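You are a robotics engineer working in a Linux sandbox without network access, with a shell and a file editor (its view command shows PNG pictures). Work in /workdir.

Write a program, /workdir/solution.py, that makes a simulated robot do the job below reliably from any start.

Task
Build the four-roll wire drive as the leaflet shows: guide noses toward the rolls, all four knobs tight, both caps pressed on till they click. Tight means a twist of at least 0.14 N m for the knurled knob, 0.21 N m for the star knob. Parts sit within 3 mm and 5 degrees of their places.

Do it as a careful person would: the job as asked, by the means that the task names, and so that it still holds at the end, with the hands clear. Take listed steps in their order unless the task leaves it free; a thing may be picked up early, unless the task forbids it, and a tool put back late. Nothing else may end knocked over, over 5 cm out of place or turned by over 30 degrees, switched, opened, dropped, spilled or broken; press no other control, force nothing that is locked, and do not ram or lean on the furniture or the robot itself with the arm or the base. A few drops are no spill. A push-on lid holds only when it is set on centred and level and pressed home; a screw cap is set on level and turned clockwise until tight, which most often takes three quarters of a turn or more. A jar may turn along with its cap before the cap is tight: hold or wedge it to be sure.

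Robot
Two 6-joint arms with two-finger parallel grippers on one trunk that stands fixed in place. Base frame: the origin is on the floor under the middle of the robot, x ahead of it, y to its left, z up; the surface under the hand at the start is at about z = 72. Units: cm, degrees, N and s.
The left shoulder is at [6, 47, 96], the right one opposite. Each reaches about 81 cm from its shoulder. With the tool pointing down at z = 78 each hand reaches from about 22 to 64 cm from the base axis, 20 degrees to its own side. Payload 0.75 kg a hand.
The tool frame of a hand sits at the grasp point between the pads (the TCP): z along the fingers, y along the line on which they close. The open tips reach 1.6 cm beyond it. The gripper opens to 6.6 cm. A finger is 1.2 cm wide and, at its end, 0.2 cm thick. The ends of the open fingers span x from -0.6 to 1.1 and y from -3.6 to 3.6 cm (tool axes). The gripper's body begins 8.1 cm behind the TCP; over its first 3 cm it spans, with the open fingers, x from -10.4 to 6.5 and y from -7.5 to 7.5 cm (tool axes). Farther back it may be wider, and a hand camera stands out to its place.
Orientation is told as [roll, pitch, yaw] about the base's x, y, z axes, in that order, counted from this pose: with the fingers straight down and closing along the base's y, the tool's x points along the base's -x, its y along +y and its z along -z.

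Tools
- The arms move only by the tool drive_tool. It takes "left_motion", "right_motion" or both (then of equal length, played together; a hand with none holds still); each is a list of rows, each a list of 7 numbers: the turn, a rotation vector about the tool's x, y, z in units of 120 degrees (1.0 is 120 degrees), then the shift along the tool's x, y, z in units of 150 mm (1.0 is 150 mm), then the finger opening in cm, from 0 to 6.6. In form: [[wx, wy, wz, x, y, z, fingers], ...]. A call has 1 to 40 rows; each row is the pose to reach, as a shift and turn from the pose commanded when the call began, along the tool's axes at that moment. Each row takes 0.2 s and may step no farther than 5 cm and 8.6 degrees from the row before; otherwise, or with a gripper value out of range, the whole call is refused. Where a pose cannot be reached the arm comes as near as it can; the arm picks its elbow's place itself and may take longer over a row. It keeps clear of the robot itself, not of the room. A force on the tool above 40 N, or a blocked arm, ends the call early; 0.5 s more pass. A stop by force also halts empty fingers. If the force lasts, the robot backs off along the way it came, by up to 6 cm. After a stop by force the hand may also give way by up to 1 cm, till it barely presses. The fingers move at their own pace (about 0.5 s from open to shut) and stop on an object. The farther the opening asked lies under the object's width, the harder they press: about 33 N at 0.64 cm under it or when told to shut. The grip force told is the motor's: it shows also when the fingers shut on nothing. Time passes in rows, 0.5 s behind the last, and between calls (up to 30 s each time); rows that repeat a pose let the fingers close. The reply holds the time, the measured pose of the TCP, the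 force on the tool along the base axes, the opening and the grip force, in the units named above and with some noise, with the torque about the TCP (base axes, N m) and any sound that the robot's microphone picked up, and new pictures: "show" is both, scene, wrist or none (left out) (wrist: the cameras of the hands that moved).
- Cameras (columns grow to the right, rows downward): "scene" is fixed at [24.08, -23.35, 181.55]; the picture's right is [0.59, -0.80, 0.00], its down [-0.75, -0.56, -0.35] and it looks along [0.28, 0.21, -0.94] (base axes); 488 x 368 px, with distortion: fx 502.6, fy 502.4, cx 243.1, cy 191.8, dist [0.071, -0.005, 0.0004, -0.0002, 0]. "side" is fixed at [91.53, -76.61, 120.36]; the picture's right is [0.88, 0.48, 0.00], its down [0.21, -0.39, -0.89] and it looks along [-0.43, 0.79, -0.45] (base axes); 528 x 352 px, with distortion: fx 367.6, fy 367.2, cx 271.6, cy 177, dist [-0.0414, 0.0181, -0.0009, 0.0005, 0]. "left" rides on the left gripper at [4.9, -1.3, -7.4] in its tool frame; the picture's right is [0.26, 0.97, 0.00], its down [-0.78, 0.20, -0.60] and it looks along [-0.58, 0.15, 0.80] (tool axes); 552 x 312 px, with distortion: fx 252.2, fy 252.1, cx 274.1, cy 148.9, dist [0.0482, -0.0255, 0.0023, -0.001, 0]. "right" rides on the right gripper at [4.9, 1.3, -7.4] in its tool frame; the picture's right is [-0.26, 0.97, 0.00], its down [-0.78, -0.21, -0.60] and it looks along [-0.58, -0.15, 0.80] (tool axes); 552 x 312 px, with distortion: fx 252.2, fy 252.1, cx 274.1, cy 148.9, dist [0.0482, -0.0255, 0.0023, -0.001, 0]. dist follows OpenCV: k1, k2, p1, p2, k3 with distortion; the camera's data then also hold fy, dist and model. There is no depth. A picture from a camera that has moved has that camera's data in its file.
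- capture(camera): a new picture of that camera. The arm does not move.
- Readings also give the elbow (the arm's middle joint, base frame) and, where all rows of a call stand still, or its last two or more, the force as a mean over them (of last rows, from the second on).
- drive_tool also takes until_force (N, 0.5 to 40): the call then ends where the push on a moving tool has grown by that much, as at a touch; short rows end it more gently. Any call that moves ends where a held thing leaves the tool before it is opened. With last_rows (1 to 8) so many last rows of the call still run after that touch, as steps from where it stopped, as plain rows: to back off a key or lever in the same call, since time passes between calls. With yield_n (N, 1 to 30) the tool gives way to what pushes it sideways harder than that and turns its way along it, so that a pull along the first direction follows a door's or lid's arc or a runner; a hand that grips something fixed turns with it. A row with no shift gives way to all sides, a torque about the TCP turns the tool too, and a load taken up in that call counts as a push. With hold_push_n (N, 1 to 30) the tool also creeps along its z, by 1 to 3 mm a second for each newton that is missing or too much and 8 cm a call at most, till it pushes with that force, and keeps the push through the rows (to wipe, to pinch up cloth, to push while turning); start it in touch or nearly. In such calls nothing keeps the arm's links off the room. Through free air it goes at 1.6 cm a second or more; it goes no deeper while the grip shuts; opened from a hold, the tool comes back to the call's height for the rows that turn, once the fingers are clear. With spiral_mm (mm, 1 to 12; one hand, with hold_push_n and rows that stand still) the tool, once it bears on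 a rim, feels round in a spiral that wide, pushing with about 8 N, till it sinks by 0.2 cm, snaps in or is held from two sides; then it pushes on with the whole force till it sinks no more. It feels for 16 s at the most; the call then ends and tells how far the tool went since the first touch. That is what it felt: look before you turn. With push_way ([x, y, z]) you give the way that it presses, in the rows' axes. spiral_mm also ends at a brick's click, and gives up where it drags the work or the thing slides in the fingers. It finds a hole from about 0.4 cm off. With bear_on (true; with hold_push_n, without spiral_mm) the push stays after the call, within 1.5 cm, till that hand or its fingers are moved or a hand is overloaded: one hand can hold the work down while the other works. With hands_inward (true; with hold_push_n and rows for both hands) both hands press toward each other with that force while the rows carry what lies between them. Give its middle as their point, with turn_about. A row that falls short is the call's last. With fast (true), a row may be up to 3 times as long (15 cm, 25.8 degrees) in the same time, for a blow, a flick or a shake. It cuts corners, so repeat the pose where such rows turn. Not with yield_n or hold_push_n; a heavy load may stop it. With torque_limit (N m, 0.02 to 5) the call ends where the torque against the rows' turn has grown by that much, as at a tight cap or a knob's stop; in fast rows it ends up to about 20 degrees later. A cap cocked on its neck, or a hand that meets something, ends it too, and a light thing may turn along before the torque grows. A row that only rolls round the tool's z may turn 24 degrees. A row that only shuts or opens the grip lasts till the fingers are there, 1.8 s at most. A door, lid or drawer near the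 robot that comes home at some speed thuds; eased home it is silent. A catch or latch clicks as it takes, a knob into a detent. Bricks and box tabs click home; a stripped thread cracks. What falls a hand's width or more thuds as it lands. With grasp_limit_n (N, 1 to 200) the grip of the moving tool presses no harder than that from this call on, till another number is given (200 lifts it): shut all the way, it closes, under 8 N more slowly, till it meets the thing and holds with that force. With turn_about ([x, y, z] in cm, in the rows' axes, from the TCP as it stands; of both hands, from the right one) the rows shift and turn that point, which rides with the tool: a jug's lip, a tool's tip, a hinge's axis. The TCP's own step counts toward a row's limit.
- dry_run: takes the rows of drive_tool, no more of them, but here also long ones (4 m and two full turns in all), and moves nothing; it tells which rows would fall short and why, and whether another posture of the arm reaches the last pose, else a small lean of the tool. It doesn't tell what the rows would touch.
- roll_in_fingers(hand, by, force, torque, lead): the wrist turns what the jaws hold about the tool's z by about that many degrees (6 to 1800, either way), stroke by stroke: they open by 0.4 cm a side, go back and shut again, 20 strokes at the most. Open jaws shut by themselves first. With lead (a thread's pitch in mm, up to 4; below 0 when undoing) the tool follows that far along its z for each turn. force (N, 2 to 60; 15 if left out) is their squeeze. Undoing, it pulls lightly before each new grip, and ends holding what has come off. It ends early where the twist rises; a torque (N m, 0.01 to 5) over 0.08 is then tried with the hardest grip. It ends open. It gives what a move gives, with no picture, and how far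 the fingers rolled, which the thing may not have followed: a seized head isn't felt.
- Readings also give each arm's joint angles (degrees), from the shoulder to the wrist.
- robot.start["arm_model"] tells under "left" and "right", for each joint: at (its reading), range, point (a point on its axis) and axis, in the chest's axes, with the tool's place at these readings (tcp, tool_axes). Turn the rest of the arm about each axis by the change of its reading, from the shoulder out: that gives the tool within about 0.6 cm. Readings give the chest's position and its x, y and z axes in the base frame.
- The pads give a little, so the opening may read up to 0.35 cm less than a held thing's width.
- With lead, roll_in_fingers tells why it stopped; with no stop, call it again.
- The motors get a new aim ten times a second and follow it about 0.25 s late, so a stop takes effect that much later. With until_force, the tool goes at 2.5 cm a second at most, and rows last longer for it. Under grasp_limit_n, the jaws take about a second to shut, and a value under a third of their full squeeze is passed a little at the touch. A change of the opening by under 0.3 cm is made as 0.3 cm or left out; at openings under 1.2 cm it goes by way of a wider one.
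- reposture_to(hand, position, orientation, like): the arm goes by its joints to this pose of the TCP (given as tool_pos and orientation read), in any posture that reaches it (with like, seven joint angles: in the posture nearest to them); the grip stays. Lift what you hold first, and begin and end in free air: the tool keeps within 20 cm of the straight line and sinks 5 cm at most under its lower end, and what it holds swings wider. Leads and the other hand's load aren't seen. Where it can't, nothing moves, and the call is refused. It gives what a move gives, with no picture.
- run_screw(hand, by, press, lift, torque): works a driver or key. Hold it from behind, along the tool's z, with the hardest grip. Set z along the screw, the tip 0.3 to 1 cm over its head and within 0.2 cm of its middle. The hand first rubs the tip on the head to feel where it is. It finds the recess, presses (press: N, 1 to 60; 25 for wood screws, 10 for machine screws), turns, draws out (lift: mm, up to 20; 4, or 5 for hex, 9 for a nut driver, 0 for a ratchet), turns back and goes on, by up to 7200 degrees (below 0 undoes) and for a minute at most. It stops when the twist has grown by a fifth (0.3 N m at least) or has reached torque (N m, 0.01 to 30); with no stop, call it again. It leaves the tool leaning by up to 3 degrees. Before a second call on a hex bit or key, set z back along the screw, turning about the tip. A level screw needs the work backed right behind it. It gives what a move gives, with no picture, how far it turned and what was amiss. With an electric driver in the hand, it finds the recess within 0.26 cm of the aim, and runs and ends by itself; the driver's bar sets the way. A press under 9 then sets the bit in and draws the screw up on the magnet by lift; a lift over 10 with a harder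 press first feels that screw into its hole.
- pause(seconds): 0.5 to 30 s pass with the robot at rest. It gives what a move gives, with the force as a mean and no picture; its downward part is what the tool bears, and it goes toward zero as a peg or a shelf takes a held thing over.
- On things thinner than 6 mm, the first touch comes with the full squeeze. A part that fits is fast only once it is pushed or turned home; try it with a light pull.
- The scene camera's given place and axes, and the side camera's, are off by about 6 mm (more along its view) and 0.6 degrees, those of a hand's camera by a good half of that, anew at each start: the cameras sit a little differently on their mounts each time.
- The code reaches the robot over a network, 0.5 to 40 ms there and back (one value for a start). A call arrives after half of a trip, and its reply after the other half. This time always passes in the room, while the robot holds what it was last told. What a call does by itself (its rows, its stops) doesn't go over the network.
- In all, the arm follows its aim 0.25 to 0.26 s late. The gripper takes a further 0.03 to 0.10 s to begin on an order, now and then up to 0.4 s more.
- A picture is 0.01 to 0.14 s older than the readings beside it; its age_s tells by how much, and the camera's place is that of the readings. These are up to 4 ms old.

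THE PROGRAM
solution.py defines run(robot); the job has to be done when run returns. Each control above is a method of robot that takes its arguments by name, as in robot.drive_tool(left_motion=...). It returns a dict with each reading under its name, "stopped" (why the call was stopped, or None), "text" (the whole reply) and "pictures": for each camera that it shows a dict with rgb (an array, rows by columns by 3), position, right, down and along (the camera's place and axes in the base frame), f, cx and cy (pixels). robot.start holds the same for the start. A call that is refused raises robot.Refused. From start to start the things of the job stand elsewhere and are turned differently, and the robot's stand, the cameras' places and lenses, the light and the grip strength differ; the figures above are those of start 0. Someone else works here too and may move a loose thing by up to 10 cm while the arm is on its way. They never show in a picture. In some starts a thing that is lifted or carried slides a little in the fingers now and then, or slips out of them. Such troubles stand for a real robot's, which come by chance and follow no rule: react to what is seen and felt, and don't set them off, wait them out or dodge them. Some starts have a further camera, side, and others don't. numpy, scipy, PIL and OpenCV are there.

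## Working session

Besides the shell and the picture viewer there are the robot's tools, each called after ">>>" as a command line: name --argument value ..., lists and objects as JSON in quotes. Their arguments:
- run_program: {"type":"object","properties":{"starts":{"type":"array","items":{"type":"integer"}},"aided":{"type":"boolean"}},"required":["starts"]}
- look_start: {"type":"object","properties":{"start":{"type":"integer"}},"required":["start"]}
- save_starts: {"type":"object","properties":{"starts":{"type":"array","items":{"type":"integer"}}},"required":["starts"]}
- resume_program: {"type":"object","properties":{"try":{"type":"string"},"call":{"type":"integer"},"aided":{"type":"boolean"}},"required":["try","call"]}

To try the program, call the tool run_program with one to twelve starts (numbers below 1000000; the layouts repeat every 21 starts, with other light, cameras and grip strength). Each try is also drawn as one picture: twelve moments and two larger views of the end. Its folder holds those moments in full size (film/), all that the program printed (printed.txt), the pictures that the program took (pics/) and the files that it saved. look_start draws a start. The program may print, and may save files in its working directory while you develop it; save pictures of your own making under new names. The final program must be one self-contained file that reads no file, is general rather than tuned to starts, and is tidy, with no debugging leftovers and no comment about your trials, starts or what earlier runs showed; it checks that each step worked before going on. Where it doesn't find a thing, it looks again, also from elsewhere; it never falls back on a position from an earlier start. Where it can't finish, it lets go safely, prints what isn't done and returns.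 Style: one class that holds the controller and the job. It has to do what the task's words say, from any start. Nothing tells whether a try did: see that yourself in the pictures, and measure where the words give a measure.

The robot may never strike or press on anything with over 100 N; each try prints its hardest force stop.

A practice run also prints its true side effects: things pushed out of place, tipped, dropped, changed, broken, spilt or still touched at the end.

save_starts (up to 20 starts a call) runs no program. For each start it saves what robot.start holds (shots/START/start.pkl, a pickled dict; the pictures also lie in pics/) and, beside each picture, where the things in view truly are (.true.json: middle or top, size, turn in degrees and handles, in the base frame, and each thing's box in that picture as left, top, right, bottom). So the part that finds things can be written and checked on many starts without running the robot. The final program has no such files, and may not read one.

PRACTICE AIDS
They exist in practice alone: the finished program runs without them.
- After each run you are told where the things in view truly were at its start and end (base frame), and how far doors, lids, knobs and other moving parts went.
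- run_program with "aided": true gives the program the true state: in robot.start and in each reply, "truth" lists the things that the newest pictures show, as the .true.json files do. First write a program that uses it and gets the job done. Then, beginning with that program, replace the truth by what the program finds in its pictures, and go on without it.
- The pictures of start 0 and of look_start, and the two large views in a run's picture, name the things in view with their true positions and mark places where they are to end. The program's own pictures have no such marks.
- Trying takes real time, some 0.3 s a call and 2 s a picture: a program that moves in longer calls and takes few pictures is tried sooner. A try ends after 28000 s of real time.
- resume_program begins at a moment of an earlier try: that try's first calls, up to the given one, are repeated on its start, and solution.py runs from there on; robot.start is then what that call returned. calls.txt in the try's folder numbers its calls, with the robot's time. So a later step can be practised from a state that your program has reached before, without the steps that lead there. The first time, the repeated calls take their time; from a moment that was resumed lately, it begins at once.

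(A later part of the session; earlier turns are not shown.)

```bash
cd /workdir; cat src/c_shape.py src/d_spot.py
```

```text
# ---------------------------------------------------------------- shapes
# Plate frame: on its top face at the middle pocket, x away from the robot. A part's frame lies at the
# middle of its underside (under the axle for a pressure arm), turned like the plate when assembled.
# A block is an upright box with rounded corners: x, y, half length, half width, radius, bottom, top.

PLATE_HEIGHT = 5.42
PLATE_OUTLINE = rectangle(9.44, 10.44, x=2.01)
POCKETS = (8., 0., -8.)
LANES = (3.6, -3.6)
MOTOR_X, SHAFT_X, AXLE_X, PIN_X, STUD_X = -3.744, -2., 2.06, 5.62, 8.82
POSTS = [(x, y, r, z0, z1) for y in LANES for x, r, z0, z1 in (
    (SHAFT_X, .5, 0, 2.22), (SHAFT_X, .27, 2.22, 3.13), (PIN_X, .3, 0, 1.36), (STUD_X, .35, 0, 2.1))]
FACES = ((0, -1), (1, -1), (0, 1), (1, 1))


def disc(r, z0, z1, x=0., y=0.):
    return x, y, 0, 0, r, z0, z1


PLATE_BLOCKS = ([(2, 0, 9.5, 10.5, 0, -PLATE_HEIGHT, 0), (2, 0, 9.5, 11.5, 0, -PLATE_HEIGHT, .2 - PLATE_HEIGHT),
                 disc(.47, 0, 1.4, MOTOR_X)] + [(0, y, .92, 1.44, 0, 0, .5) for y in POCKETS]
                + [disc(r, z0, z1, x, y) for x, y, r, z0, z1 in POSTS])
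GUIDES = ('inlet', 'middle', 'outlet')
NOSE = {'inlet': -1, 'middle': 0, 'outlet': 1}
GUIDE_BLOCK = (0, 0, .6, 1.1, 0, 0, 2.6)


def kind(blocks, width, low, period, entry):
    """width: across the grip; low: how far above the underside the fingertips stay; period: of its symmetry;
    entry: how far above its seat it first meets its post or pocket."""
    return SimpleNamespace(blocks=blocks, width=width, low=low, period=period * DEG, entry=entry,
                           height=max(block[6] for block in blocks))


KINDS = {
    'inlet': kind([GUIDE_BLOCK, (0, -1.6, 0, .5, .35, 1.2, 2.)], 1.2, 1., 360, .5),
    'middle': kind([GUIDE_BLOCK], 1.2, 1., 180, .5),
    'outlet': kind([GUIDE_BLOCK, (0, 1.6, 0, .5, .35, 1.2, 2.)], 1.2, 1., 360, .5),
    'pinion': kind([disc(1.8, 0, 1.)], 3.5, .2, 60, 1.4),
    'gear': kind([disc(2.2, 0, 1.)], 4.3, .2, 0, 3.13),
    'drive': kind([disc(2., 0, 1.2)], 4., .25, 0, 2.13),
    'knurl': kind([disc(1.3, 0, 1.4)], 2.6, .3, 0, .93),
    'arm': kind([(3.44, 0, 4.55, 1.1, 0, 0, 1.), disc(.5, 1., 2.1), disc(.35, 2.1, 3.)], 1., 1.2, 360, 2.1),
    'star': kind([disc(1.65, .9, 2.), disc(.95, 0, .9)], 3.2, .8, 0, 1.1),
    'press': kind([disc(2., 0, 1.2)], 4., .25, 0, 2.),
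    'cap': kind([disc(.9, 0, 1.4)], 1.8, .3, 0, .8)}


# The leaflet's steps in their order: the part and its place on the plate.
STEPS = ([(name, (0, y, 0)) for name, y in zip(GUIDES, POCKETS)] + [('pinion', (MOTOR_X, 0, 0))]
         + [(name, (x, y, z)) for name, x, z in (
             ('gear', SHAFT_X, 0), ('drive', SHAFT_X, 1.), ('knurl', SHAFT_X, 2.2), ('arm', AXLE_X, 0),
             ('star', STUD_X, 1.), ('press', AXLE_X, 1.), ('cap', AXLE_X, 2.2)) for y in LANES])


def block_planes(block, T, grow=0.):
    x, y, a, b, r, z0, z1 = block
    outline = rectangle(a + r, b + r, x, y) if a + b else circle(r, 12, x, y)
    return prism(outline, z0, z1, -grow) @ inv(T)


def distance(X, block):
    """Signed distance of points from a block."""
    x, y, a, b, r, z0, z1 = block
    u, v = np.abs(X[..., 0] - x) - a, np.abs(X[..., 1] - y) - b
    side = np.hypot(u.clip(0), v.clip(0)) + np.minimum(np.maximum(u, v), 0) - r
    over = np.maximum(z0 - X[..., 2], X[..., 2] - z1)
    return np.hypot(side.clip(0), over.clip(0)) + np.minimum(np.maximum(side, over), 0)


def plate_model(eye):
    E, solids = [], [prism(PLATE_OUTLINE, -.92, -.11)]
    for i, (axis, sign) in enumerate(FACES):
        a, b = PLATE_OUTLINE[i - 1], PLATE_OUTLINE[i]
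        z = -.875 if (eye[axis] - a[axis]) * sign > 0 else -.09
        E.append(line((*a, z), (*b, z), 14))
    for y in POCKETS:
        outer, inner = rectangle(.925, 1.44, y=y), rectangle(.64, 1.135, y=y)
        for i, (axis, sign) in enumerate(FACES):
            facing = (eye[axis] - outer[i, axis]) * sign / np.linalg.norm(eye - (0, y, 0))
            if abs(facing) > .25:
                wall = outer if facing > 0 else inner
                E += [line((*wall[i - 1], z), (*wall[i], z), 4 - i % 2, dark) for z, dark in ((0, UP), (.51, -UP))]
        for sign in (-1, 1):
            solids.append(prism(rectangle(.142, 1.44, sign * .782, y), 0, .51, .04))
            solids.append(prism(rectangle(.925, .152, 0, y + sign * 1.288), 0, .51, .04))
    for x, y, r, z0, z1 in POSTS:
        near, plain = np.arctan2(eye[1] - y, eye[0] - x), int(x != STUD_X)
        solids.append(prism(circle(r, 16, x, y), z0, z1, .02))
        E.append(flanks(r, z0, z1, 4, eye, x, y))
        if z0 == 0:
            E.append(arc(r, 0, 3, near, 1, x, y, up=plain))
        E.append(arc(r, z1 - .03, 3, near, 1, x, y, up=-1) if r > .4 else
                 arc(r - .07, z1, 3, near + np.pi, .9, x, y, up=plain))
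    foot, top = circle(.47, 6, MOTOR_X), circle(.345, 6, MOTOR_X)
    solids.append(prism(foot, 0, 1.336, .02))
    for i in range(6):
        E += [line((*foot[i - 1], 0), (*foot[i], 0), 1), line((*top[i - 1], 1.39), (*top[i], 1.39), 1),
              line((*foot[i], 0), (*foot[i], 1.29), 3)]
    return np.vstack(E), solids


def box_edges(eye, outline, z0, z1, counts):
    facing = [(eye[axis] - outline[i, axis]) * sign / np.linalg.norm(eye - (*outline[i], z1))
              for i, (axis, sign) in enumerate(FACES)]
    E = []
    for i in range(4):
        E.append(line((*outline[i - 1], z1), (*outline[i], z1), counts[i % 2]))
        if facing[i] > .12:
            E.append(line((*outline[i - 1], z0), (*outline[i], z0), counts[i % 2]))
        if max(facing[i], facing[(i + 1) % 4]) > .12:
            E.append(line((*outline[i], z0), (*outline[i], z1), counts[2]))
    return E


def polygon(outline, z, n=1, inward=0):
    return np.vstack([line((*a, z), (*b, z), n, (*(-inward * (a + b)), 0))
                      for a, b in zip(np.roll(outline, 1, 0), outline)])


def part_edges(name, eye):
    near, solids = np.arctan2(eye[1], eye[0]), []
    if name in ('pinion', 'gear'):
        r, bore = (1.8, polygon(circle(.478, 6), .97, 4, 1)) if name == 'pinion' else (2.2, arc(.517, .97, 24, out=-1))
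        E = [bore, flanks(r + .08, 0, .97, 5, eye)]
        if np.linalg.norm(eye) > 14:  # from here on the teeth blur into a rim
            E += [arc(r, .97, 20, near + np.pi, 1.5), arc(r, 0, 16, near, 1.3)]
    elif name == 'drive':
        E = [arc(.517, 1.19, 20, out=-1), arc(1.677, 1.19, 32, out=-1), arc(1.935, 1.19, 24),
             arc(2.01, .04, 12, near, 1.3), flanks(2., 0, 1.19, 4, eye)]
    elif name == 'press':
        E = [arc(.517, 1.17, 24, out=-1), arc(1.94, 1.17, 36), arc(1.99, .02, 10, near, 1.2),
             flanks(1.95, 0, 1.17, 3, eye)]
    elif name == 'knurl':
        E = [arc(.312, 1.38, 16, out=-1), arc(1.21, 1.38, 28), arc(1.25, 0, 12, near, 1.2),
             flanks(1.3, 0, 1.38, 4, eye)]
    elif name == 'cap':
        E = [arc(.897, 1.22, 12, near, 1.6), arc(.897, 1.22, 8, near + np.pi, 1.2), arc(.895, .01, 12, near, 1.3),
             flanks(.895, 0, 1.22, 5, eye)]
    elif name == 'star':
        lobes = circle(1, 48) * (1.579 + .115 * np.cos(np.arange(48) * np.pi / 4))[:, None]
        under = polygon(lobes, .9)
        E = [arc(.387, 2., 14, out=-1), arc(.56, 2., 20, out=1), polygon(lobes, 1.91), arc(.936, 0, 6, near, 1),
             under[under[:, :2] @ (np.cos(near), np.sin(near)) > .5]]
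        solids = [prism(circle(1.48), .9, 1.8, .1)]
    elif name == 'arm':
        E = box_edges(eye, rectangle(4.53, 1.085, 3.44), 0, .99, (4, 12, 1))
        E += [arc(.345, .99, 12, x=PIN_X - AXLE_X, out=-1), arc(.446, .99, 12, x=STUD_X - AXLE_X, out=-1),
              flanks(.49, .99, 2.09, 4, eye), arc(.49, .99, 6, near, 1.2), flanks(.354, 2.09, 2.84, 3, eye),
              arc(.284, 2.94, 4, near + np.pi, 1)]
        solids = [prism(circle(.49), .99, 2.09), prism(circle(.354), 2.09, 2.94)]
    else:
        outline, nose = rectangle(.575, 1.1), NOSE[name]
        E, solids = box_edges(eye, outline, .01, 2.55, (7, 4, 7)), [prism(outline, 0, 2.55, .05)]
        if nose:
            across = np.cross((0, 1, 0), eye - (0, 0, 1.6))
            across /= np.linalg.norm(across)
            E += [line((0, nose * 1.1, 1.6) + side * .5 * across, (0, nose * 2.4, 1.6) + side * .21 * across, 6)
                  for side in (-1, 1)]
    return np.vstack(E), solids


def part_model(name):
    return lambda eye: part_edges(name, eye)


# Cross-sections of a finger along the tool's z: z, far x, near x, inner y, outer y (from the pad's plane).
FINGER = np.array([[1.6, -.19, .77, 0, .32], [-1.7, -1.33, 1.47, 0, 1.64],
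                   [-4.3, -2.7, 2.9, 0, 3.2], [-8., -2.9, 2.9, 0, 4.2]])


def finger_model(opening):
    E = []
    for side in (-1, 1):
        for a, b, n, dark in (((-.189, -.005, 1.6), (-1.915, .454, -3.4), 14, (1, 1, 0)),
                              ((-.189, -.005, 1.6), (.772, -.005, 1.6), 6, (0, 1, 0)),
                              ((.772, .339, 1.6), (1.468, 1.642, -1.7), 14, (-1, -1, 0))):
            a, b = np.add([a, b], (0, opening / 2, 0)) * (1, side, 1)
            E.append(line(a, b, n, np.multiply(dark, (1, side, 1))))
    return lambda eye: (np.vstack(E), [])


def finger_hulls(opening, grow=0.):
    """Corner points of the convex pieces of both fingers, in the tool frame."""
    return [np.array([(x, side * (opening / 2 + y), z + grow) for z, far, near, inner, outer in FINGER[i:i + 2]
                      for x in (far - grow, near + grow) for y in (inner + .1 - grow, outer + grow)])
            for side in (-1, 1) for i in range(2)]


def hand_points(opening, side):
    """Points on the fingers and on the gripper's body, in the tool frame, and the margin that each wants."""
    fingers = []
    for z in (1.6, 1.2, .7, .1, -.7, -1.7, -3, -4.3, -6):
        far, near, inner, outer = (np.interp(-z, -FINGER[:, 0], column) for column in FINGER[:, 1:].T)
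        fingers += [(x, s * (opening / 2 + y), z) for x in np.linspace(far, near, 4) for y in (inner, outer)
                    for s in (-1, 1)]
    body = [np.stack(np.meshgrid(*ticks), -1).reshape(-1, 3) for ticks in (
        ((-3, 0, 3), np.linspace(-7.5, 7.5, 9), (-8.1, -11)),
        ((-10.4, -8, -5.5), (-2.5, 0, 2.5), (-8.1, -11)),
        ((3.8, 6.5), np.array([-1.5, 0, 1.5]) - 1.3 * side, (-6.7, -8.5, -11)),
        ((-3.5, 3.5), (-3.5, 0, 3.5), (-14, -18, -22)))]
    points = np.vstack([fingers, *body])
    return points, np.interp(-points[:, 2], (-1.6, 8), (0, .5))


def grasp(name, heading, tilt):
    """Tool pose in a part's frame that holds it at the fingertips, whose lowest corner lies near its axis,
    and the width between the pads. A guide may also be taken from end to end."""
    R, behind = hand_axes(heading, tilt), np.interp(tilt / DEG, (0, 15, 30, 48), (.48, .25, .05, -.15))
    corner = np.array([-behind * np.cos(heading), -behind * np.sin(heading), KINDS[name].low])
    width = KINDS[name].width
    if name in GUIDES and abs(np.cos(heading)) > .7:
        corner[1] += .65 * NOSE[name]
        width = 2.2 + 1.3 * abs(NOSE[name])
    return pose(corner - R @ (FINGER[0, 2], 0, FINGER[0, 0]), R), width


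# ---------------------------------------------------------------- colours and silhouettes
# A tone is a colour relative to the table around it: redness, blueness and brightness, as logarithms.

TONES = {'inlet': (-.04, .1, .35), 'middle': (-.59, -.28, -.5), 'outlet': (.17, -.62, -.75),
         'pinion': (.23, -.74, -.55), 'gear': (-.04, .14, -.75), 'drive': (1., -.01, -.48), 'knurl': (.11, -1.02, -.15),
         'arm': (-.6, .6, -.35), 'star': (-.01, .07, -.8), 'press': (-.05, .11, .25), 'cap': (.44, -.38, -.2)}
TONE_SPREAD = np.array([.12, .22, .3])
FAMILIES = (('inlet', 'press'), ('gear', 'star'), ('outlet', 'pinion', 'knurl', 'cap'), ('middle',), ('drive',), ('arm',))


def corners(block):
    x, y, a, b, r, z0, z1 = block
    outline = rectangle(a + r, b + r, x, y) if a + b else circle(r, 20, x, y)
    return np.array([(*point, z) for point in outline for z in (z0, z1)])


def paint(view, hulls):
    """Mask of the pixels that convex bodies cover; each is given by its corner points."""
    mask = np.zeros(view.rgb.shape[:2], np.uint8)
    for hull in hulls:
        if ((hull - view.T[:3, 3]) @ view.T[:3, 2]).min() > .3:
            cv2.fillConvexPoly(mask, cv2.convexHull((project(view, hull) * 8).astype(np.int32)), 1, shift=3)
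    return mask > 0


def silhouette(view, blocks, T):
    return paint(view, [apply(T, corners(block)) for block in blocks])


def grown(mask, pixels):
    return cv2.dilate(np.uint8(mask), cv2.getStructuringElement(cv2.MORPH_ELLIPSE, (2 * pixels + 1,) * 2)) > 0


def on_level(view, pixels, z):
    way, eye = rays(view, pixels), view.T[:3, 3]
    return eye + way * ((z - eye[2]) / np.minimum(way[:, 2], -.01))[:, None]


def read_tones(view, open_pixels):
    """Give a view the tone of each pixel, the open pixels over the table, and those that are not table."""
    image = np.log(cv2.GaussianBlur(view.rgb, (0, 0), .8) + 6)
    tone = np.dstack([image[..., 0] - image[..., 1], image[..., 2] - image[..., 1], image.mean(2)])
    small, size = tone[::4, ::4], tuple(map(int, view.size))
    X = on_level(view, np.stack(np.meshgrid(*[np.arange(0, n, 4) for n in size]), -1), TABLE)
    x, y = X[:, :2].T.reshape(2, *small.shape[:2])
    bare = open_pixels[::4, ::4] & (x > 26) & (x < 68) & (np.abs(y) < 48)
    table = np.median(small[bare] if bare.any() else small.reshape(-1, 3), 0)
    for sigma, slack in ((12, (.06, .1, .5)), (5, (.03, .05, .15))):
        w = np.float32(bare & (np.abs(small - table) < slack).all(2))[..., None]
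        table = (cv2.GaussianBlur(small * w, (0, 0), sigma) + .01 * table) / (cv2.GaussianBlur(w, (0, 0), sigma)[..., None] + .01)
    view.tone = tone - cv2.resize(np.float32(table), size)
    view.open = open_pixels & (cv2.resize(np.float32((x > 20) & (x < 84) & (np.abs(y) < 62)), size) > .5)
    red, blue, bright = view.tone.transpose(2, 0, 1)
    view.thing = view.open & ((blue > .055) | (blue < -.3) | (np.abs(red) > .2) | ((bright < -.55) & (blue > -.02)))


def patches(view):
    """Patches of one family of colours: the family, the middle pixel and the area in square centimetres."""
    misfit = [np.min([np.linalg.norm((view.tone - TONES[name]) / TONE_SPREAD, axis=2) for name in family], 0)
              for family in FAMILIES]
    nearest = np.argmin(misfit, 0)
    for i, family in enumerate(FAMILIES):
        mask = cv2.morphologyEx(np.uint8(view.thing & (nearest == i)), cv2.MORPH_OPEN, np.ones((4, 4), np.uint8))
        _, _, stats, middles = cv2.connectedComponentsWithStats(mask)
        for pixels, middle in zip(stats[1:, 4], middles[1:]):
            way = on_level(view, middle, TABLE + 1)[0] - view.T[:3, 3]
            yield family, middle, pixels * (way @ view.T[:3, 2]) ** 3 / np.linalg.norm(way) / view.focal.prod()


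def likeness(view, name, T):
    """How well a part at a pose explains the picture (0 to 1), and the share of it that is in open view."""
    body = silhouette(view, KINDS[name].blocks, T)
    seen, ring = body & view.open, grown(body, 5) & ~grown(body, 1) & view.open
    if seen.sum() < 20 or not ring.any():
        return 0., 0.
    misfit = np.linalg.norm((view.tone[seen] - TONES[name]) / TONE_SPREAD, axis=1)
    colour = np.exp(-np.percentile(misfit, 25) ** 2 / 8)
    whole = in_frame(view, apply(T, np.vstack([corners(block) for block in KINDS[name].blocks]))).mean()
    return colour * view.thing[seen].mean() ** 2 * (1 - view.thing[ring].mean()) ** 2, whole * seen.sum() / body.sum()


def spot_parts(view):
    """The parts that stand on the table in a view with tones: score, kind and pose."""
    found = []
    for family, middle, area in patches(view):
        options = []
        for name in family:
            shape, model = KINDS[name], part_model(name)
            inner = np.mean(corners(shape.blocks[0]), 0) + (0, .2 * NOSE.get(name, 0), 0)
            place = on_level(view, middle, TABLE + inner[2])[0]
            guesses = [pose(place) @ flat(0, 0, 0, turn) @ pose(-inner)
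                       for turn in np.arange(0, shape.period if shape.period > 2 else .1, 12 * DEG)]
            way = place - view.T[:3, 3]
            full = silhouette(view, shape.blocks, guesses[0]).sum() * (way @ view.T[:3, 2]) ** 3 / np.linalg.norm(way)
            if not .25 < area * view.focal.prod() / (full + 1) < 1.7:
                continue
            for T in search_pose(view, model, guesses, 14 if name == 'arm' else 7)[:4]:
                T = flat(*on_level(view, project(view, T[:3, 3]), TABLE)[0], yaw_of(T))
                fit = fit_pose([view], model, T, spread((1, 1, .05), (.3, .3, 8)), (4, 2))
                like, seen = likeness(view, name, fit.T)
                options.append((like * seen * fit.share, name, flat(*fit.T[:2, 3], TABLE, yaw_of(fit.T))))
        if options:
            found.append(max(options, key=lambda option: option[0]))
    return found
```

```bash
cd /workdir; cat src/e_core.py
```

```text
# ---------------------------------------------------------------- the controller and the job

FRICTION = np.array([.28, .8, .27, .14, .08, .26]) * DEG
SAG = np.array([0, .025, .011, .031, .047, 0]) * DEG
ARM_PRIOR = np.r_[np.array([1.2, .8, .8, 3, 3, 3]) * DEG, .8, .8, .4, spread((.3, .3, .6), .35)]
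CALIBRATION_PRIOR = np.r_[3, 3, 3 * DEG, ARM_PRIOR, ARM_PRIOR]
CARRY_HEIGHT = TABLE + PLATE_HEIGHT + 7.5


class WireDrive:
    def __init__(self, robot):
        self.robot = robot
        self.reply = start = robot.start
        self.arms = [self.describe_arm(start, name, side) for name, side in (('left', 1), ('right', -1))]
        self.left, self.right = self.arms
        self.plate = self.leaflet = None
        self.parts = []
        self.sightings = []
        self.calibration = np.zeros(len(CALIBRATION_PRIOR))

    @staticmethod
    def describe_arm(start, name, side):
        model = start['arm_model'][name]
        points = np.array(model['point'] + [model['tcp']])
        upper, fore, hand = np.linalg.norm(points[[3, 5, 7]] - points[[1, 3, 5]], axis=1)
        arm = SimpleNamespace(name=name, side=side, shoulder=points[1] + start['chest position'],
                              links=(0, upper, fore, 0, 0, hand), offset=np.zeros(6), shift=np.zeros(3),
                              trim=np.zeros(6), way=np.zeros(6), friction=FRICTION.copy(), part=None, held=None, parked=False,
                              grip=start[name + '_width'], width=start[name + '_width'])
        tool = read_pose(start, name)
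        arm.q = inverse(arm, tool)
        arm.command = arm.q - WireDrive.sag(arm, arm.q)
        arm.mount = arm.nominal_mount = inv(tool) @ make_view(start['pictures'][name]).T
        return arm

    # ------------------------------------------------------------ moving

    @staticmethod
    def sag(arm, q):
        """How far the joints come to rest beyond their command under the hand's weight."""
        T, J = forward(arm, q, True)
        return -SAG * (J[:3].T + np.cross(J[3:].T, -10 * T[:3, 2]))[:, 2]

    @staticmethod
    def tool(arm):
        return tool_at(arm, arm.q)

    def note(self, reply):
        self.reply = reply
        for arm in self.arms:
            arm.q = inverse(arm, read_pose(reply, arm.name))
            arm.width = reply[arm.name + '_width']
            if arm.part:
                arm.part.T = self.tool(arm) @ arm.held

    def send(self, arm, commands, grips=None, **options):
        """Play joint commands as drive_tool rows; False if the robot cut them short."""
        grips = [arm.grip] * len(commands) if grips is None else grips
        rows, last = [], arm.command
        for q, grip in zip(commands, grips):
            sweep = np.abs(forward(arm, last, True)[1] @ (q - last))
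            n = int(max(np.linalg.norm(sweep[:3]) / 3.5, np.linalg.norm(sweep[3:]) / (7 * DEG),
                        np.abs(q - last).max() / (9 * DEG))) + 1
            rows += [(last + (q - last) * (i + 1) / n, grip) for i in range(n)]
            last = q
        while rows:
            batch, rows = rows[:40], rows[40:]
            origin = forward(arm, arm.command)
            motion = [[*map(float, np.roll(gap(origin, forward(arm, q)), 3) / np.repeat([120 * DEG, 15], 3)),
                       float(np.clip(grip, 0, 6.6))] for q, grip in batch]
            extra = {key: value for key, value in options.items() if key != 'show' or not rows}
            self.note(self.robot.drive_tool(**{arm.name + '_motion': motion}, **extra))
            arm.command, arm.grip = batch[-1]
            if self.reply['stopped'] or 'out of reach' in self.reply['text'] or 'hold_push_n' in options:
                arm.command, arm.way, arm.trim = arm.q - self.sag(arm, arm.q), np.zeros(6), np.zeros(6)
                return False
        return True

    def aim(self, arm, q, way):
        """Command that brings the joints to the readings q when they arrive going that way."""
        return q - self.sag(arm, q) + arm.friction * way + arm.trim

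    def follow(self, arm, path, grips=None, rest=0, **options):
        """Go through joint readings, leading each joint by its friction."""
        last, commands = arm.q, []
        for q in path:
            moving = np.abs(q - last) > .06 * DEG
            arm.way = np.where(moving, np.sign(q - last), arm.way)
            last = np.where(moving, q, last)
            commands.append(self.aim(arm, q, arm.way))
        if grips is not None:
            grips = list(np.broadcast_to(grips, len(path))) + [np.ravel(grips)[-1]] * rest
        return self.send(arm, commands + commands[-1:] * rest, grips, **options)

    @staticmethod
    def straight(arm, start, goal, stride=1.):
        """Joint readings along a straight, eased line."""
        d = gap(start, goal)
        n = int(1.5 * max(np.linalg.norm(d[:3]) / stride, np.linalg.norm(d[3:]) / (5 * DEG))) + 1
        return [joints_for(arm, blend(start, goal, t)) for t in ease(n)]

    @staticmethod
    def curved(arm, start, goal):
        """Eased line in joint space, which keeps the wrist from folding, raised wherever it would dip."""
        ends = tool_at(arm, start), tool_at(arm, goal)
        n = int(1.5 * max(np.linalg.norm(gap(*ends)[:3]) / 3.3, np.abs(goal - start).max() / (8 * DEG))) + 2
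        path = []
        for t in ease(n):
            q = start + (goal - start) * t
            p = tool_at(arm, q)[:3, 3]
            dip = max(0, ends[0][2, 3] * (1 - t) + ends[1][2, 3] * t - p[2])
            path.append(q - np.eye(6)[1] * dip / np.linalg.norm((p - arm.shoulder)[:2]))
        return path

    @staticmethod
    def learn(arm, path):
        """After a free move: book the miss of the joints that ran to the end on the command and on their friction."""
        miss = (arm.q - path[-1] - arm.trim).clip(-DEG, DEG)
        miss *= (path[-1] - path[max(-len(path), -5)]) * arm.way > .5 * DEG
        arm.command = arm.command + .2 * miss
        arm.friction = (arm.friction - .1 * miss * arm.way).clip(.3 * FRICTION, 2 * FRICTION)

    def glide(self, arm, goal, stride=1., free=True, **options):
        path = self.straight(arm, self.tool(arm), goal, stride)
        done = self.follow(arm, path, **options)
        if done and free:
            self.learn(arm, path)
        return done

    def travel(self, arm, goal, height=CARRY_HEIGHT, **options):
        """Up, across at a safe height and down."""
        start, arm.parked = self.tool(arm), False
        top = [lifted(T, max(0, height - T[2, 3])) for T in (start, goal)]
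        path = self.straight(arm, start, top[0], 2.) if top[0][2, 3] > start[2, 3] + .3 else [arm.q]
        path += self.curved(arm, path[-1], joints_for(arm, top[1]))
        if top[1][2, 3] > goal[2, 3]:
            path += self.straight(arm, top[1], goal, 2.)
        arm.trim = np.zeros(6)
        done = self.follow(arm, path, **options)
        if done:
            self.learn(arm, path)
        return done

    def hover(self, arm, goal, point, slack, tries=4):
        """Come down on a pose, each time from the same side of every joint, till a tool point is within the slack."""
        q = joints_for(arm, goal)
        above = joints_for(arm, lifted(goal, .8)) - q
        arm.way = np.where(np.abs(above) > .05 * DEG, -np.sign(above), 1)
        back = above - arm.way * (2 * arm.friction + np.array([.2, 0, .2, .3, .3, .3]) * DEG)
        for attempt in range(tries):
            command = self.aim(arm, q, arm.way)
            self.send(arm, [command + back * t for t in (1, 1, .6, .3, 0, 0)])
            miss = apply(self.tool(arm), point) - apply(goal, point)
            say('   hover', miss)
            if np.hypot(*miss[:2]) < slack:
                break
            if attempt < tries - 1:
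                arm.trim = arm.trim - (arm.q - q) * 1 / (attempt + 1.6)
        return miss

    def slide(self, arm, start, goal, n=4, **options):
        """Shift the command as from one pose to another, leaving the lead of every joint as it is."""
        q = joints_for(arm, start)
        fresh = np.sign(joints_for(arm, goal) - q) * (arm.way == 0) * (np.abs(joints_for(arm, goal) - q) > .05 * DEG)
        origin, arm.way = arm.command - q + arm.friction * fresh, arm.way + fresh
        return self.send(arm, [origin + joints_for(arm, blend(start, goal, t)) for t in np.arange(1, n + 1) / n], **options)

    def fingers(self, arm, opening, **options):
        return self.send(arm, [arm.command] * 2, [opening] * 2, **options)

    def park(self, arm):
        if not arm.parked:
            self.travel(arm, pose((27, 38 * arm.side, 96), hand_axes(-10 * DEG * arm.side, 0)), 88.)
        arm.parked = True

    def other(self, arm):
        return self.right if arm is self.left else self.left

    def make_room(self, arm):
        self.park(self.other(arm))

    # ------------------------------------------------------------ looking

    def look(self, arm, picture=None):
        """The hand camera's picture at its calibrated pose, with the fingers marked as blocking."""
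        if picture is None:
            picture = self.robot.capture(camera=arm.name)['pictures'][arm.name]
        view = make_view(picture)
        view.arm, view.opening = arm, arm.width
        view.q = inverse(arm, view.T @ inv(arm.nominal_mount))
        view.tool = tool_at(arm, view.q)
        view.T = view.tool @ arm.mount
        view.blockers = self.finger_solids(view.tool, arm.width)
        view.blockers += self.finger_solids(self.tool(self.other(arm)), self.other(arm).width)
        blocked = np.zeros(view.free.shape, np.uint8)
        for hull in finger_hulls(arm.width, .2):
            cv2.fillConvexPoly(blocked, cv2.convexHull(project(view, apply(view.tool, hull)).astype(np.int32)), 1)
        view.free = blocked == 0
        return view

    @staticmethod
    def finger_solids(tool, opening):
        return [ConvexHull(apply(tool, hull)).equations for hull in finger_hulls(opening, .08)]

    def solids(self, subject=None):
        """All known things but the subject, as convex solids."""
        solids = [block_planes(block, part.T, .04) for part in self.parts if part is not subject
                  for block in KINDS[part.kind].blocks]
        if subject is not None:
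            solids.append(prism(PLATE_OUTLINE, -1, -.1) @ inv(self.plate))
        return solids

    def among(self, view, subject=None):
        """The view with all known things but its subject as further blockers."""
        return SimpleNamespace(**{**vars(view), 'blockers': view.blockers + self.solids(subject)})

    def set_calibration(self, x):
        self.calibration = x
        self.plate = pose((*x[:2], 0)) @ self.plate_guess @ flat(0, 0, 0, x[2])
        for arm, own in zip(self.arms, x[3:].reshape(2, -1)):
            arm.offset, arm.shift, arm.mount = own[:6], own[6:9], arm.nominal_mount @ step(own[9:])

    def calibrate(self):
        """Joint offsets, arm bases, camera mounts and plate pose that explain all sightings."""
        def residuals(x):
            self.set_calibration(x)
            out = [x / CALIBRATION_PRIOR]
            for arm, q, seen, rows in self.sightings:
                expected = inv(arm.mount)
                if q is not None:
                    expected = expected @ inv(tool_at(arm, q)) @ self.plate
                r = rows[:, :6] @ gap(seen, expected) - rows[:, 6]
                out.append(r / (1 + r @ r / 100) ** .25)
            return np.hstack(out)
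        self.set_calibration(least_squares(residuals, self.calibration, x_scale=CALIBRATION_PRIOR, max_nfev=15).x)

    def sight_fingers(self, views):
        """Find the open fingers in the brightest pixels of several views, in which they alone stay dark."""
        arm, model = views[0].arm, finger_model(views[0].opening)
        view = SimpleNamespace(**{**vars(views[0]), 'T': arm.mount, 'blockers': [], 'free': np.ones_like(views[0].free),
                                  'light': np.max([v.light for v in views], 0),
                                  'rgb': np.max([v.rgb for v in views], 0)})
        vars(view).pop('field', None)
        guesses = [pose(arm.mount[:3, 2] * depth) for depth in np.arange(-1.4, 1.5, .2)]
        fit = best_fit([fit_pose([view], model, T, spread(.5, .6), (6, 4, 3, 2))
                        for T in search_pose(view, model, guesses, 30)[:4]])
        say('fingers', fit.share, sh(fit.T))
        if fit.share > .8:
            self.sightings.append((arm, None, inv(view.T) @ fit.T, condense(fit, np.diag(spread(.01, .1)))))
            self.calibrate()

    def sight_plate(self, view, doubt):
        """Find the plate in a view whose pose may be off by `doubt` degrees."""
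        along, guesses = view.T[:3, 2], []
        middle = view.T[:3, 3] + 15 * along
        for roll in np.arange(-(doubt // 2), doubt // 2 + 1) * 2 * DEG:
            for depth in ((-1.6, 0, 1.6) if doubt > 4 else (-.7, 0, .7) if doubt > 1 else (0,)):
                guesses.append(step(np.r_[middle + depth * along, roll * along]) @ pose(-middle) @ self.plate)
        fit = best_fit([fit_pose([view], plate_model, T, spread(2, 5), (6, 4, 3, 2))
                        for T in search_pose(view, plate_model, guesses, int(8 * doubt))[:4]])
        say('plate', view.arm.name, round(fit.share, 2), fit.count)
        if fit.share < .7 or fit.count < 90:
            return False
        eye = apply(inv(fit.T), view.T[:3, 3])
        errors = np.c_[np.diag(spread(.02, .1)), np.r_[eye * np.linalg.norm(eye) * 2e-4, 0, 0, 0]]
        self.sightings.append((view.arm, view.q, inv(view.T) @ fit.T, condense(fit, errors)))
        self.calibrate()
        return True

    # ------------------------------------------------------------ finding the plate

    @staticmethod
    def viewpoint(arm, target, heading, tilt, distance):
        """Tool pose whose camera sees the target between and beyond the fingers."""
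        R = hand_axes(heading, tilt)
        return pose(target - R @ (arm.mount[:3, 3] * (1, 0, 1) + distance * np.array([-.5, 0, .87])), R)

    @staticmethod
    def bearing(arm, point):
        return np.arctan2(point[1] - arm.shoulder[1], point[0] - arm.shoulder[0])

    def guess_plate(self):
        """Rough place of the plate from the scene camera: the patch of its size that is greyer than the table."""
        view = make_view(self.robot.capture(camera='scene')['pictures']['scene'])
        xs, ys = np.arange(25, 85, .25), np.arange(-40, 40, .25)
        grid = np.stack([*np.meshgrid(xs, ys, indexing='ij'), np.full((len(xs), len(ys)), TABLE + PLATE_HEIGHT)], -1)
        image = np.log(sample(cv2.GaussianBlur(view.rgb, (0, 0), .6), project(view, grid)).clip(0) + 8)
        blue = image[..., 2] - image[..., :2].mean(2)
        grey = np.float32(np.abs(blue - np.median(blue[in_frame(view, grid)]) - .25) < .13) * in_frame(view, grid)
        score = 2 * cv2.blur(grey, (83, 75)) - cv2.blur(grey, (99, 91))
        i, j = np.unravel_index(score.argmax(), score.shape)
        return flat(xs[i] - PLATE_OUTLINE[:, 0].mean(), ys[j], TABLE + PLATE_HEIGHT)

    def calibrate_arm(self, arm):
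        middle, found, views = apply(self.plate, (1, 0, 0)), 0, []
        for turn, tilt, distance in ((-25, 12, 24), (-45, 22, 17), (0, 0, 36), (32, 10, 30), (30, 33, 17),
                                     (0, 18, 16), (-15, 8, 30), (15, 20, 22), (-35, 15, 20), (0, 10, 25)):
            heading = self.bearing(arm, middle) - turn * DEG * arm.side
            poses = [self.viewpoint(arm, middle, heading, (tilt + extra) * DEG, distance) for extra in range(0, 25, 3)]
            poses = [T for T in poses if reach_margin(joints_for(arm, T)) > 5 and T[2, 3] > middle[2] + 6]
            if not poses:
                continue
            self.travel(arm, poses[0], 0., rest=2, show='wrist')
            views.append(self.look(arm, self.reply['pictures'][arm.name]))
            found += self.sight_plate(views[-1], 8 if found == 0 else 4 if found < 3 else 2)
            if found == 6:
                break
        self.sight_fingers(views)
        return found >= 4
```

```bash
cd /workdir; cat src/f_plan.py src/g_job.py src/x_dev.py
```

```text
    # ------------------------------------------------------------ choosing grasps

    def obstacles(self, subject=None):
        things = [(self.plate, PLATE_BLOCKS)] + [(p.T, KINDS[p.kind].blocks) for p in self.parts if p is not subject]
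        if self.leaflet is not None:
            things.append((self.leaflet, [(1, 0, 1, 21.3, 0, 0, 31)]))
        return [(inv(T), blocks) for T, blocks in things]

    @staticmethod
    def clearance(arm, tools, opening, obstacles):
        """Room around the hand at each tool pose. What lies right under the fingertips counts less."""
        points, margins = hand_points(opening, arm.side)
        X = np.array([apply(T, points) for T in tools]) + .4 * UP
        room = X[..., 2] - TABLE
        for frame, blocks in obstacles:
            Y = apply(frame, X)
            for block in blocks:
                near = distance(Y[:, 0], block) < 16
                room[near] = np.minimum(room[near], distance(Y[near], block))
        return (room - margins).min(1)

    def rate(self, arm, tools, opening, obstacles):
        """Merit of tool poses: 1 with ample room and reach, below 0 where there is none."""
        joints = [joints_for(arm, T) for T in tools]
        reach = np.array([min(reach_margin(q), reach_margin(joints_for(arm, lifted(T, 5))))
                          for q, T in zip(joints, tools)])
        merit = np.minimum((reach - 2) / 5, 1)
        good = np.flatnonzero(merit > -.5)
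        if len(good):
            room = self.clearance(arm, [tools[i] for i in good], opening, obstacles)
            merit[good] = np.minimum(merit[good], (room + .1) / .55)
        return merit - .04 * np.abs(np.array(joints)[:, 3])

    def stances(self, arm, name, T, tilt, spare, obstacles, skews=(0,)):
        """For each way to hold a part that stands at T: the best merit, the tool pose and the grip's width."""
        period, best = round(KINDS[name].period / DEG) or 10, {}
        T = T if KINDS[name].period else flat(*T[:3, 3])
        for skew in skews:
            frame = T @ flat(0, 0, 0, skew * DEG)
            holds = [(heading % period, *grasp(name, heading * DEG, tilt))
                     for heading in range(0, 360, 90 if name in GUIDES else 10)
                     if abs(wrap(heading * DEG + yaw_of(frame) - self.bearing(arm, T[:3, 3]))) < 105 * DEG]
            for width in {hold[2] for hold in holds}:
                ways, tools = zip(*[(way, frame @ hold) for way, hold, its_width in holds if its_width == width])
                merits = self.rate(arm, tools, width + spare + .04 * abs(skew), obstacles)
                for way, tool, merit in zip(ways, tools, merits - .2 * (width != KINDS[name].width) - .015 * abs(skew)):
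                    if merit > best.get(way, (-9,))[0]:
                        best[way] = merit, tool, width, skew
        return best

    def plan_move(self, part, goal):
        """The best arm and grasp for one pick and place. On the way to the table a guide may be taken askew."""
        obstacles, best, name = self.obstacles(part), SimpleNamespace(merit=-9), part.kind
        skews = (0, -12, 12, -24, 24) if name in GUIDES and goal[2, 3] < TABLE + 1 else (0,)
        for arm in self.arms:
            for tilt in np.arange(0, 55, 6) * DEG:
                puts = self.stances(arm, name, goal, tilt, .5, obstacles)
                if max([put[0] for put in puts.values()], default=-9) + .1 <= max(best.merit, -.5):
                    continue
                picks = self.stances(arm, name, part.T, tilt, .8, obstacles, skews)
                for way in picks.keys() & puts.keys():
                    merits = picks[way][0], puts[way][0]
                    merit = min(merits) + .1 * max(merits) - .25 * abs(tilt - 12 * DEG)
                    if merit > best.merit:
                        _, tool, width, skew = picks[way]
                        best = SimpleNamespace(merit=merit, part=part, arm=arm, tilt=tilt, goal=goal, pick=tool,
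                                               put=puts[way][1], width=width, skew=skew * DEG)
        return best

    def free_spots(self, part):
        """Places on the table between the robot and the plate with room for a part and the fingers."""
        spots = np.array([(x, y, TABLE) for x in np.arange(31, 46, 2.) for y in np.arange(-20, 21, 2.)])
        room = np.min([distance(apply(frame, spots + .1 * UP), block)
                       for frame, blocks in self.obstacles(part) for block in blocks], 0)
        return spots[room > (9 if part.kind == 'arm' else 5)]

    def plan_relay(self, part, goal):
        """First leg of a move in two legs, by way of a free place on the table."""
        home, spots, options = part.T, self.free_spots(part), []
        turns = range(-180, 180, 30) if KINDS[part.kind].period > 2 else (0, 20, 40) if KINDS[part.kind].period else (0,)
        for y in (0, -8, 8):
            spot = spots[np.linalg.norm(spots[:, :2] - (38, y), axis=1).argmin()]
            for turn in turns:
                part.T = flat(*spot, turn * DEG)
                options.append((self.plan_move(part, goal).merit, part.T))
        part.T, best = home, SimpleNamespace(merit=-9)
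        for onward, T in sorted(options, key=lambda option: -option[0]):
            if onward > best.merit + .05:
                plan = self.plan_move(part, T)
                plan.merit = min(plan.merit, onward)
                best = max(best, plan, key=lambda p: p.merit)
        return best

    def plan_strokes(self, part, seat, arms):
        """Arm, tilt and the headings between which the hand can turn a knob on its seat the farthest."""
        obstacles, best = self.obstacles(part), SimpleNamespace(worth=-9)
        for arm in arms:
            headings = self.bearing(arm, seat[:3, 3]) + np.arange(-90, 91, 4) * DEG
            for tilt in np.arange(0, 55, 6) * DEG:
                tools = [pose(seat[:3, 3]) @ grasp(part.kind, heading, tilt)[0] for heading in headings]
                good = np.r_[0, self.rate(arm, tools, KINDS[part.kind].width + .8, obstacles) > .3, 0]
                for first, last in np.flatnonzero(np.diff(good)).reshape(-1, 2):
                    middle, half = (headings[first] + headings[last - 1]) / 2, min((last - 1 - first) * 2, 55) * DEG
                    if half - .15 * tilt > best.worth:
                        best = SimpleNamespace(worth=half - .15 * tilt, arm=arm, tilt=tilt, middle=middle, half=half)
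        return best

    # ------------------------------------------------------------ picking up

    def find_part(self, part, view, reach, turns=(0,)):
        """Fit a part near where it is thought to stand."""
        view, model = self.among(view, part), part_model(part.kind)
        guesses = [part.T @ flat(0, 0, 0, turn * DEG) for turn in turns]
        fits = []
        for T in search_pose(view, model, guesses, reach)[:3]:
            prior = flat(*T[:2, 3], part.T[2, 3], yaw_of(T))
            fits.append(fit_pose([view], model, T, spread((1, 1, .2), (.4, .4, 8)), (5, 3, 2), prior))
        return best_fit(fits)

    def overlook(self, arm, part, heading):
        """The steepest pose from which the hand's camera sees a part from near by."""
        middle, obstacles = apply(part.T, (0, 0, 1)), self.obstacles()
        poses = [self.viewpoint(arm, middle, heading, tilt * DEG, distance)
                 for tilt in range(-6, 49, 6) for distance in (16, 19)]
        merits = self.rate(arm, poses, 6.6, obstacles)
        return poses[np.argmax(np.minimum(merits, .6))]

    def pick(self, part, plan):
        arm, shape = plan.arm, KINDS[part.kind]
        self.make_room(arm)
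        start = part.T[:3, 3].copy()
        hold, opening = inv(part.T) @ plan.pick, plan.width + 1.4 + 2.2 * abs(plan.skew)
        self.travel(arm, self.overlook(arm, part, yaw_of(plan.pick @ pose(R=DOWN_AXES))), grips=6.6, show='wrist')
        first = self.look(arm, self.reply['pictures'][arm.name])
        fit = self.find_part(part, first, 40, range(-30, 31, 6) if shape.period or part.kind == 'star' else (0,))
        say('first', round(fit.share, 2), fit.count, sh(inv(part.T) @ fit.T))
        if fit.share < .5:
            return False
        self.settle_part(part, fit.T)
        if not shape.period:
            hold = inv(part.T) @ pose(part.T[:3, 3] - start) @ plan.pick
        self.glide(arm, lifted(part.T @ hold, shape.height - shape.low + .6), 2, grips=opening, show='wrist')
        second = self.look(arm, self.reply['pictures'][arm.name])
        fit = fit_pose([self.among(view, part) for view in (first, second)], part_model(part.kind), part.T,
                       spread((1, 1, .3), (.4, .4, 8)), (6, 4, 3, 2))
        say('second', round(fit.share, 2), fit.count, sh(inv(part.T) @ fit.T))
        if fit.share < .5:
            return False
        self.settle_part(part, fit.T)
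        if not shape.period:
            hold = inv(part.T) @ pose(part.T[:3, 3] - start) @ plan.pick
        goal = part.T @ hold
        above = lifted(goal, shape.height - shape.low + .4)
        miss = self.hover(arm, above, inv(hold)[:3, 3], .12, 3)
        self.slide(arm, lifted(above, miss[2]), goal, 6)
        say('hover miss', miss, 'down miss', self.tool(arm)[:3, 3] - goal[:3, 3])
        self.fingers(arm, 0)
        say('width', arm.width, self.reply[arm.name + '_finger_force'], self.tool(arm)[:3, 3] - goal[:3, 3])
        if not -.45 < arm.width - plan.width < .25 + 2.2 * abs(plan.skew):
            self.fingers(arm, opening)
            return False
        arm.part, arm.square = part, inv(hold) @ flat(0, 0, 0, plan.skew)
        arm.held = self.between_pads(arm, inv(self.tool(arm)) @ part.T)
        return True

    @staticmethod
    def between_pads(arm, held):
        """A pose in the hand as the pads allow it: centred between them and pivoted only about their axis."""
        turn = held[:3, :3] @ arm.square[:3, :3].T
        return pose((held[0, 3], arm.square[1, 3], held[2, 3]),
                    about(1, np.arctan2(turn[0, 2] - turn[2, 0], turn[0, 0] + turn[2, 2])) @ arm.square[:3, :3])

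    @staticmethod
    def hold_errors(arm):
        """The ways in which the held part may lie off its pose in the hand, as columns in its own axes."""
        name, across = arm.part.kind, arm.square[1, :3]
        axes, pad = np.c_[np.cross(across, UP), across, UP], UP * (KINDS[name].low + .4)
        ways = np.block([[axes, np.cross(pad, axes.T).T], [0 * axes, axes]])
        return ways * spread((.25, .04, .25), (.6, 3, .5 if name in GUIDES else 4))

    @staticmethod
    def settle_part(part, T):
        part.T = flat(*T[:3, 3], yaw_of(T))

    # ------------------------------------------------------------ lining up

    def side_view(self, worker, point):
        """Pose from which the free hand's camera best sees the held part across the working camera's view."""
        arm, tool, part = self.other(worker), self.tool(worker), worker.part
        own = (tool @ worker.mount)[:2, 3] - point[:2]
        busy = np.vstack([apply(lifted(tool, dz), hand_points(worker.width, worker.side)[0]) for dz in (0, -3)])
        solids = self.finger_solids(tool, worker.width) + self.solids(part)
        poses = [self.viewpoint(arm, point, self.bearing(arm, point) + turn * DEG, tilt * DEG, distance)
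                 for turn in range(-45, 46, 15) for tilt in (32, 42) for distance in (20, 23, 26, 30)]
        best = None, 0
        for T, merit in zip(poses, self.rate(arm, poses, 6.6, self.obstacles())):
            if merit > .4 and cdist(apply(T, hand_points(6.6, arm.side)[0]), busy).min() > 3.5:
                eye = (T @ arm.mount)[:3, 3]
                way = eye - point
                across = abs(own[0] * way[1] - own[1] * way[0]) / np.linalg.norm(own) / np.linalg.norm(way)
                E, own_solids = part_edges(part.kind, apply(inv(part.T), eye))
                E = E[~hidden(E[:, :3], apply(inv(part.T), eye), own_solids)]
                worth = across * (~hidden(apply(part.T, E[:, :3]), eye, solids)).sum() ** .5 / np.linalg.norm(way)
                if worth > best[1]:
                    best = T, worth
        return best[0]

    def anchor(self, view):
        """Correct a view's pose by the plate in it."""
        fit = fit_pose([self.among(view)], plate_model, self.plate, spread(.1, .2), (4, 3, 2))
        say('plate', view.arm.name, round(fit.share, 2), fit.count, sh(inv(self.plate) @ fit.T))
        if fit.share > .6:
            view.T = self.plate @ inv(fit.T) @ view.T
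        return view

    def both_views(self, arm):
        """Pictures of both hands' cameras, with the free hand brought to the side."""
        other = self.other(arm)
        if other.parked:
            self.travel(other, self.side_view(arm, apply(arm.part.T, (0, 0, 0))), grips=6.6, rest=1, show='wrist')
            views = [self.look(other, self.reply['pictures'][other.name]), self.look(arm)]
        else:
            views = [self.look(other), self.look(arm)]
        return [self.anchor(view) for view in views]

    def measure_hold(self, arm, views):
        part, tool = arm.part, views[1].tool
        hand = views[1].T @ inv(arm.mount)
        guess, prior = hand @ arm.held, hand @ self.between_pads(arm, arm.held)
        views = [self.among(view, part) for view in views]
        fit = fit_pose(views, part_model(part.kind), guess, self.hold_errors(arm), (7, 5, 3, 2), prior)
        say('hold', round(fit.share, 2), fit.count, sh(inv(guess) @ fit.T), sh(inv(tool) @ fit.T)[:3])
        arm.held, part.T = inv(tool) @ fit.T, fit.T
        return fit.share > .6

    # ------------------------------------------------------------ setting down

    def push_down(self, arm, force, **options):
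        way = forward(arm, arm.command)[:3, :3].T @ -UP
        self.send(arm, [arm.command] * 2, hold_push_n=force, push_way=way.tolist(), **options)

    def lower(self, arm, seat, depth=0.):
        """Lower the held part toward its seat in short steps until it is there or stops; its height is returned."""
        goal = seat @ inv(arm.held)
        while True:
            before = arm.part.T[2, 3] - seat[2, 3]
            after = max(before - .5, depth - .3)
            self.slide(arm, lifted(goal, before), lifted(goal, after), 3)
            height = arm.part.T[2, 3] - seat[2, 3]
            say('  h %.2f' % after, sh(inv(seat) @ arm.part.T), self.reply[arm.name + '_force'])
            if height < depth + .1 or before - height < .15:
                return height

    def let_go(self, arm):
        """Take the load off the arm, open a little and rise."""
        part, arm.part, arm.way, arm.trim = arm.part, None, np.zeros(6), np.zeros(6)
        self.send(arm, [self.aim(arm, arm.q, 0)] * 4, [0, 0] + [arm.width + .85] * 2)
        self.glide(arm, lifted(self.tool(arm), KINDS[part.kind].height + 1.5))

    def put_down(self, arm, T):
        part = arm.part
        self.travel(arm, lifted(T @ inv(arm.held), .9))
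        self.lower(arm, T, -.5)
        self.let_go(arm)
        self.settle_part(part, flat(*part.T[:2, 3], T[2, 3], yaw_of(part.T)))


import pickle, base64, zlib
np.set_printoptions(precision=2,suppress=True,linewidth=220,floatmode='fixed')
def say(*a): print('   [%d]'%(len(TAP.log)-1) if 'TAP' in globals() else '',*a)
KIND={'motor pinion':'pinion','inlet wire guide':'inlet','middle wire guide':'middle','outlet wire guide':'outlet','drive gear':'gear','drive roll':'drive','pressure arm':'arm','pressure roll':'press','knurled knob':'knurl','star knob':'star','axle cap':'cap'}
def truepose(t):
    k=KIND[t['name']];T=flat(*t['centre'][:2],t['foot_top_z'][0],(t['yaw']+90)*DEG)
    return T@pose({'inlet':(0,.65,0),'outlet':(0,-.65,0),'arm':(-3.45,0,0)}.get(k,(0,0,0)))
def sh(T): return np.r_[T[:3,3],Rotation.from_matrix(T[:3,:3]).as_euler('xyz',degrees=True)]
class Tap:
    def __init__(s,robot): s._r=robot;s.start=robot.start;s.Refused=robot.Refused;s.log=[('old',{},{},None)]*globals().get('CALL0',0)+[('start',{},robot.start,None)];s.W=None;s.truth={};s.states={}
    def __getattr__(s,name):
        f=getattr(s._r,name)
        def call(**k):
            W=s.W
            s.states.setdefault(len(s.log)-1,s.state())
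            o=f(**k)
            s.log.append((name,k,o,dict(cal=W.calibration.copy(),parts=[(p.kind,p.T.copy()) for p in W.parts],held=[a.part and (a.part.kind,a.held.copy()) for a in W.arms],cmd=[a.command.copy() for a in W.arms],way=[a.way.copy() for a in W.arms],note=getattr(W,'stage',''))))
            if o.get('stopped') or 'out of reach' in o.get('text','') : print('  [%d] stopped:'%(len(s.log)-1),o.get('stopped'),[l for l in o['text'].split('\n') if 'reach' in l])
            return o
        return call
    def state(s): return pickle.dumps({k:v for k,v in vars(s.W).items() if k not in ('robot','reply','trace')})
    def mark(s,label=''):
        s.states[len(s.log)-1]=s.state();print('== mark',len(s.log)-1,label,'t',s.W.reply['time'])
    def save(s): pickle.dump(s.log,open('log.pkl','wb'));pickle.dump(s.states,open('states.pkl','wb'))
def begin(robot,state=None):
    R=globals()['TAP']=Tap(robot)
    if state is None: W=WireDrive(R)
    else:
        W=WireDrive.__new__(WireDrive);vars(W).update(pickle.loads(zlib.decompress(base64.b64decode(state))));W.robot=R;W.reply=robot.start;W.trace=[]
    R.W=W;return R,W
def run(robot):
    R,W=begin(robot,globals().get('STATE'))
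    try: experiment(R,W)
    except Exception:
        import traceback;print(traceback.format_exc())
    R.mark('end');R.save()
```

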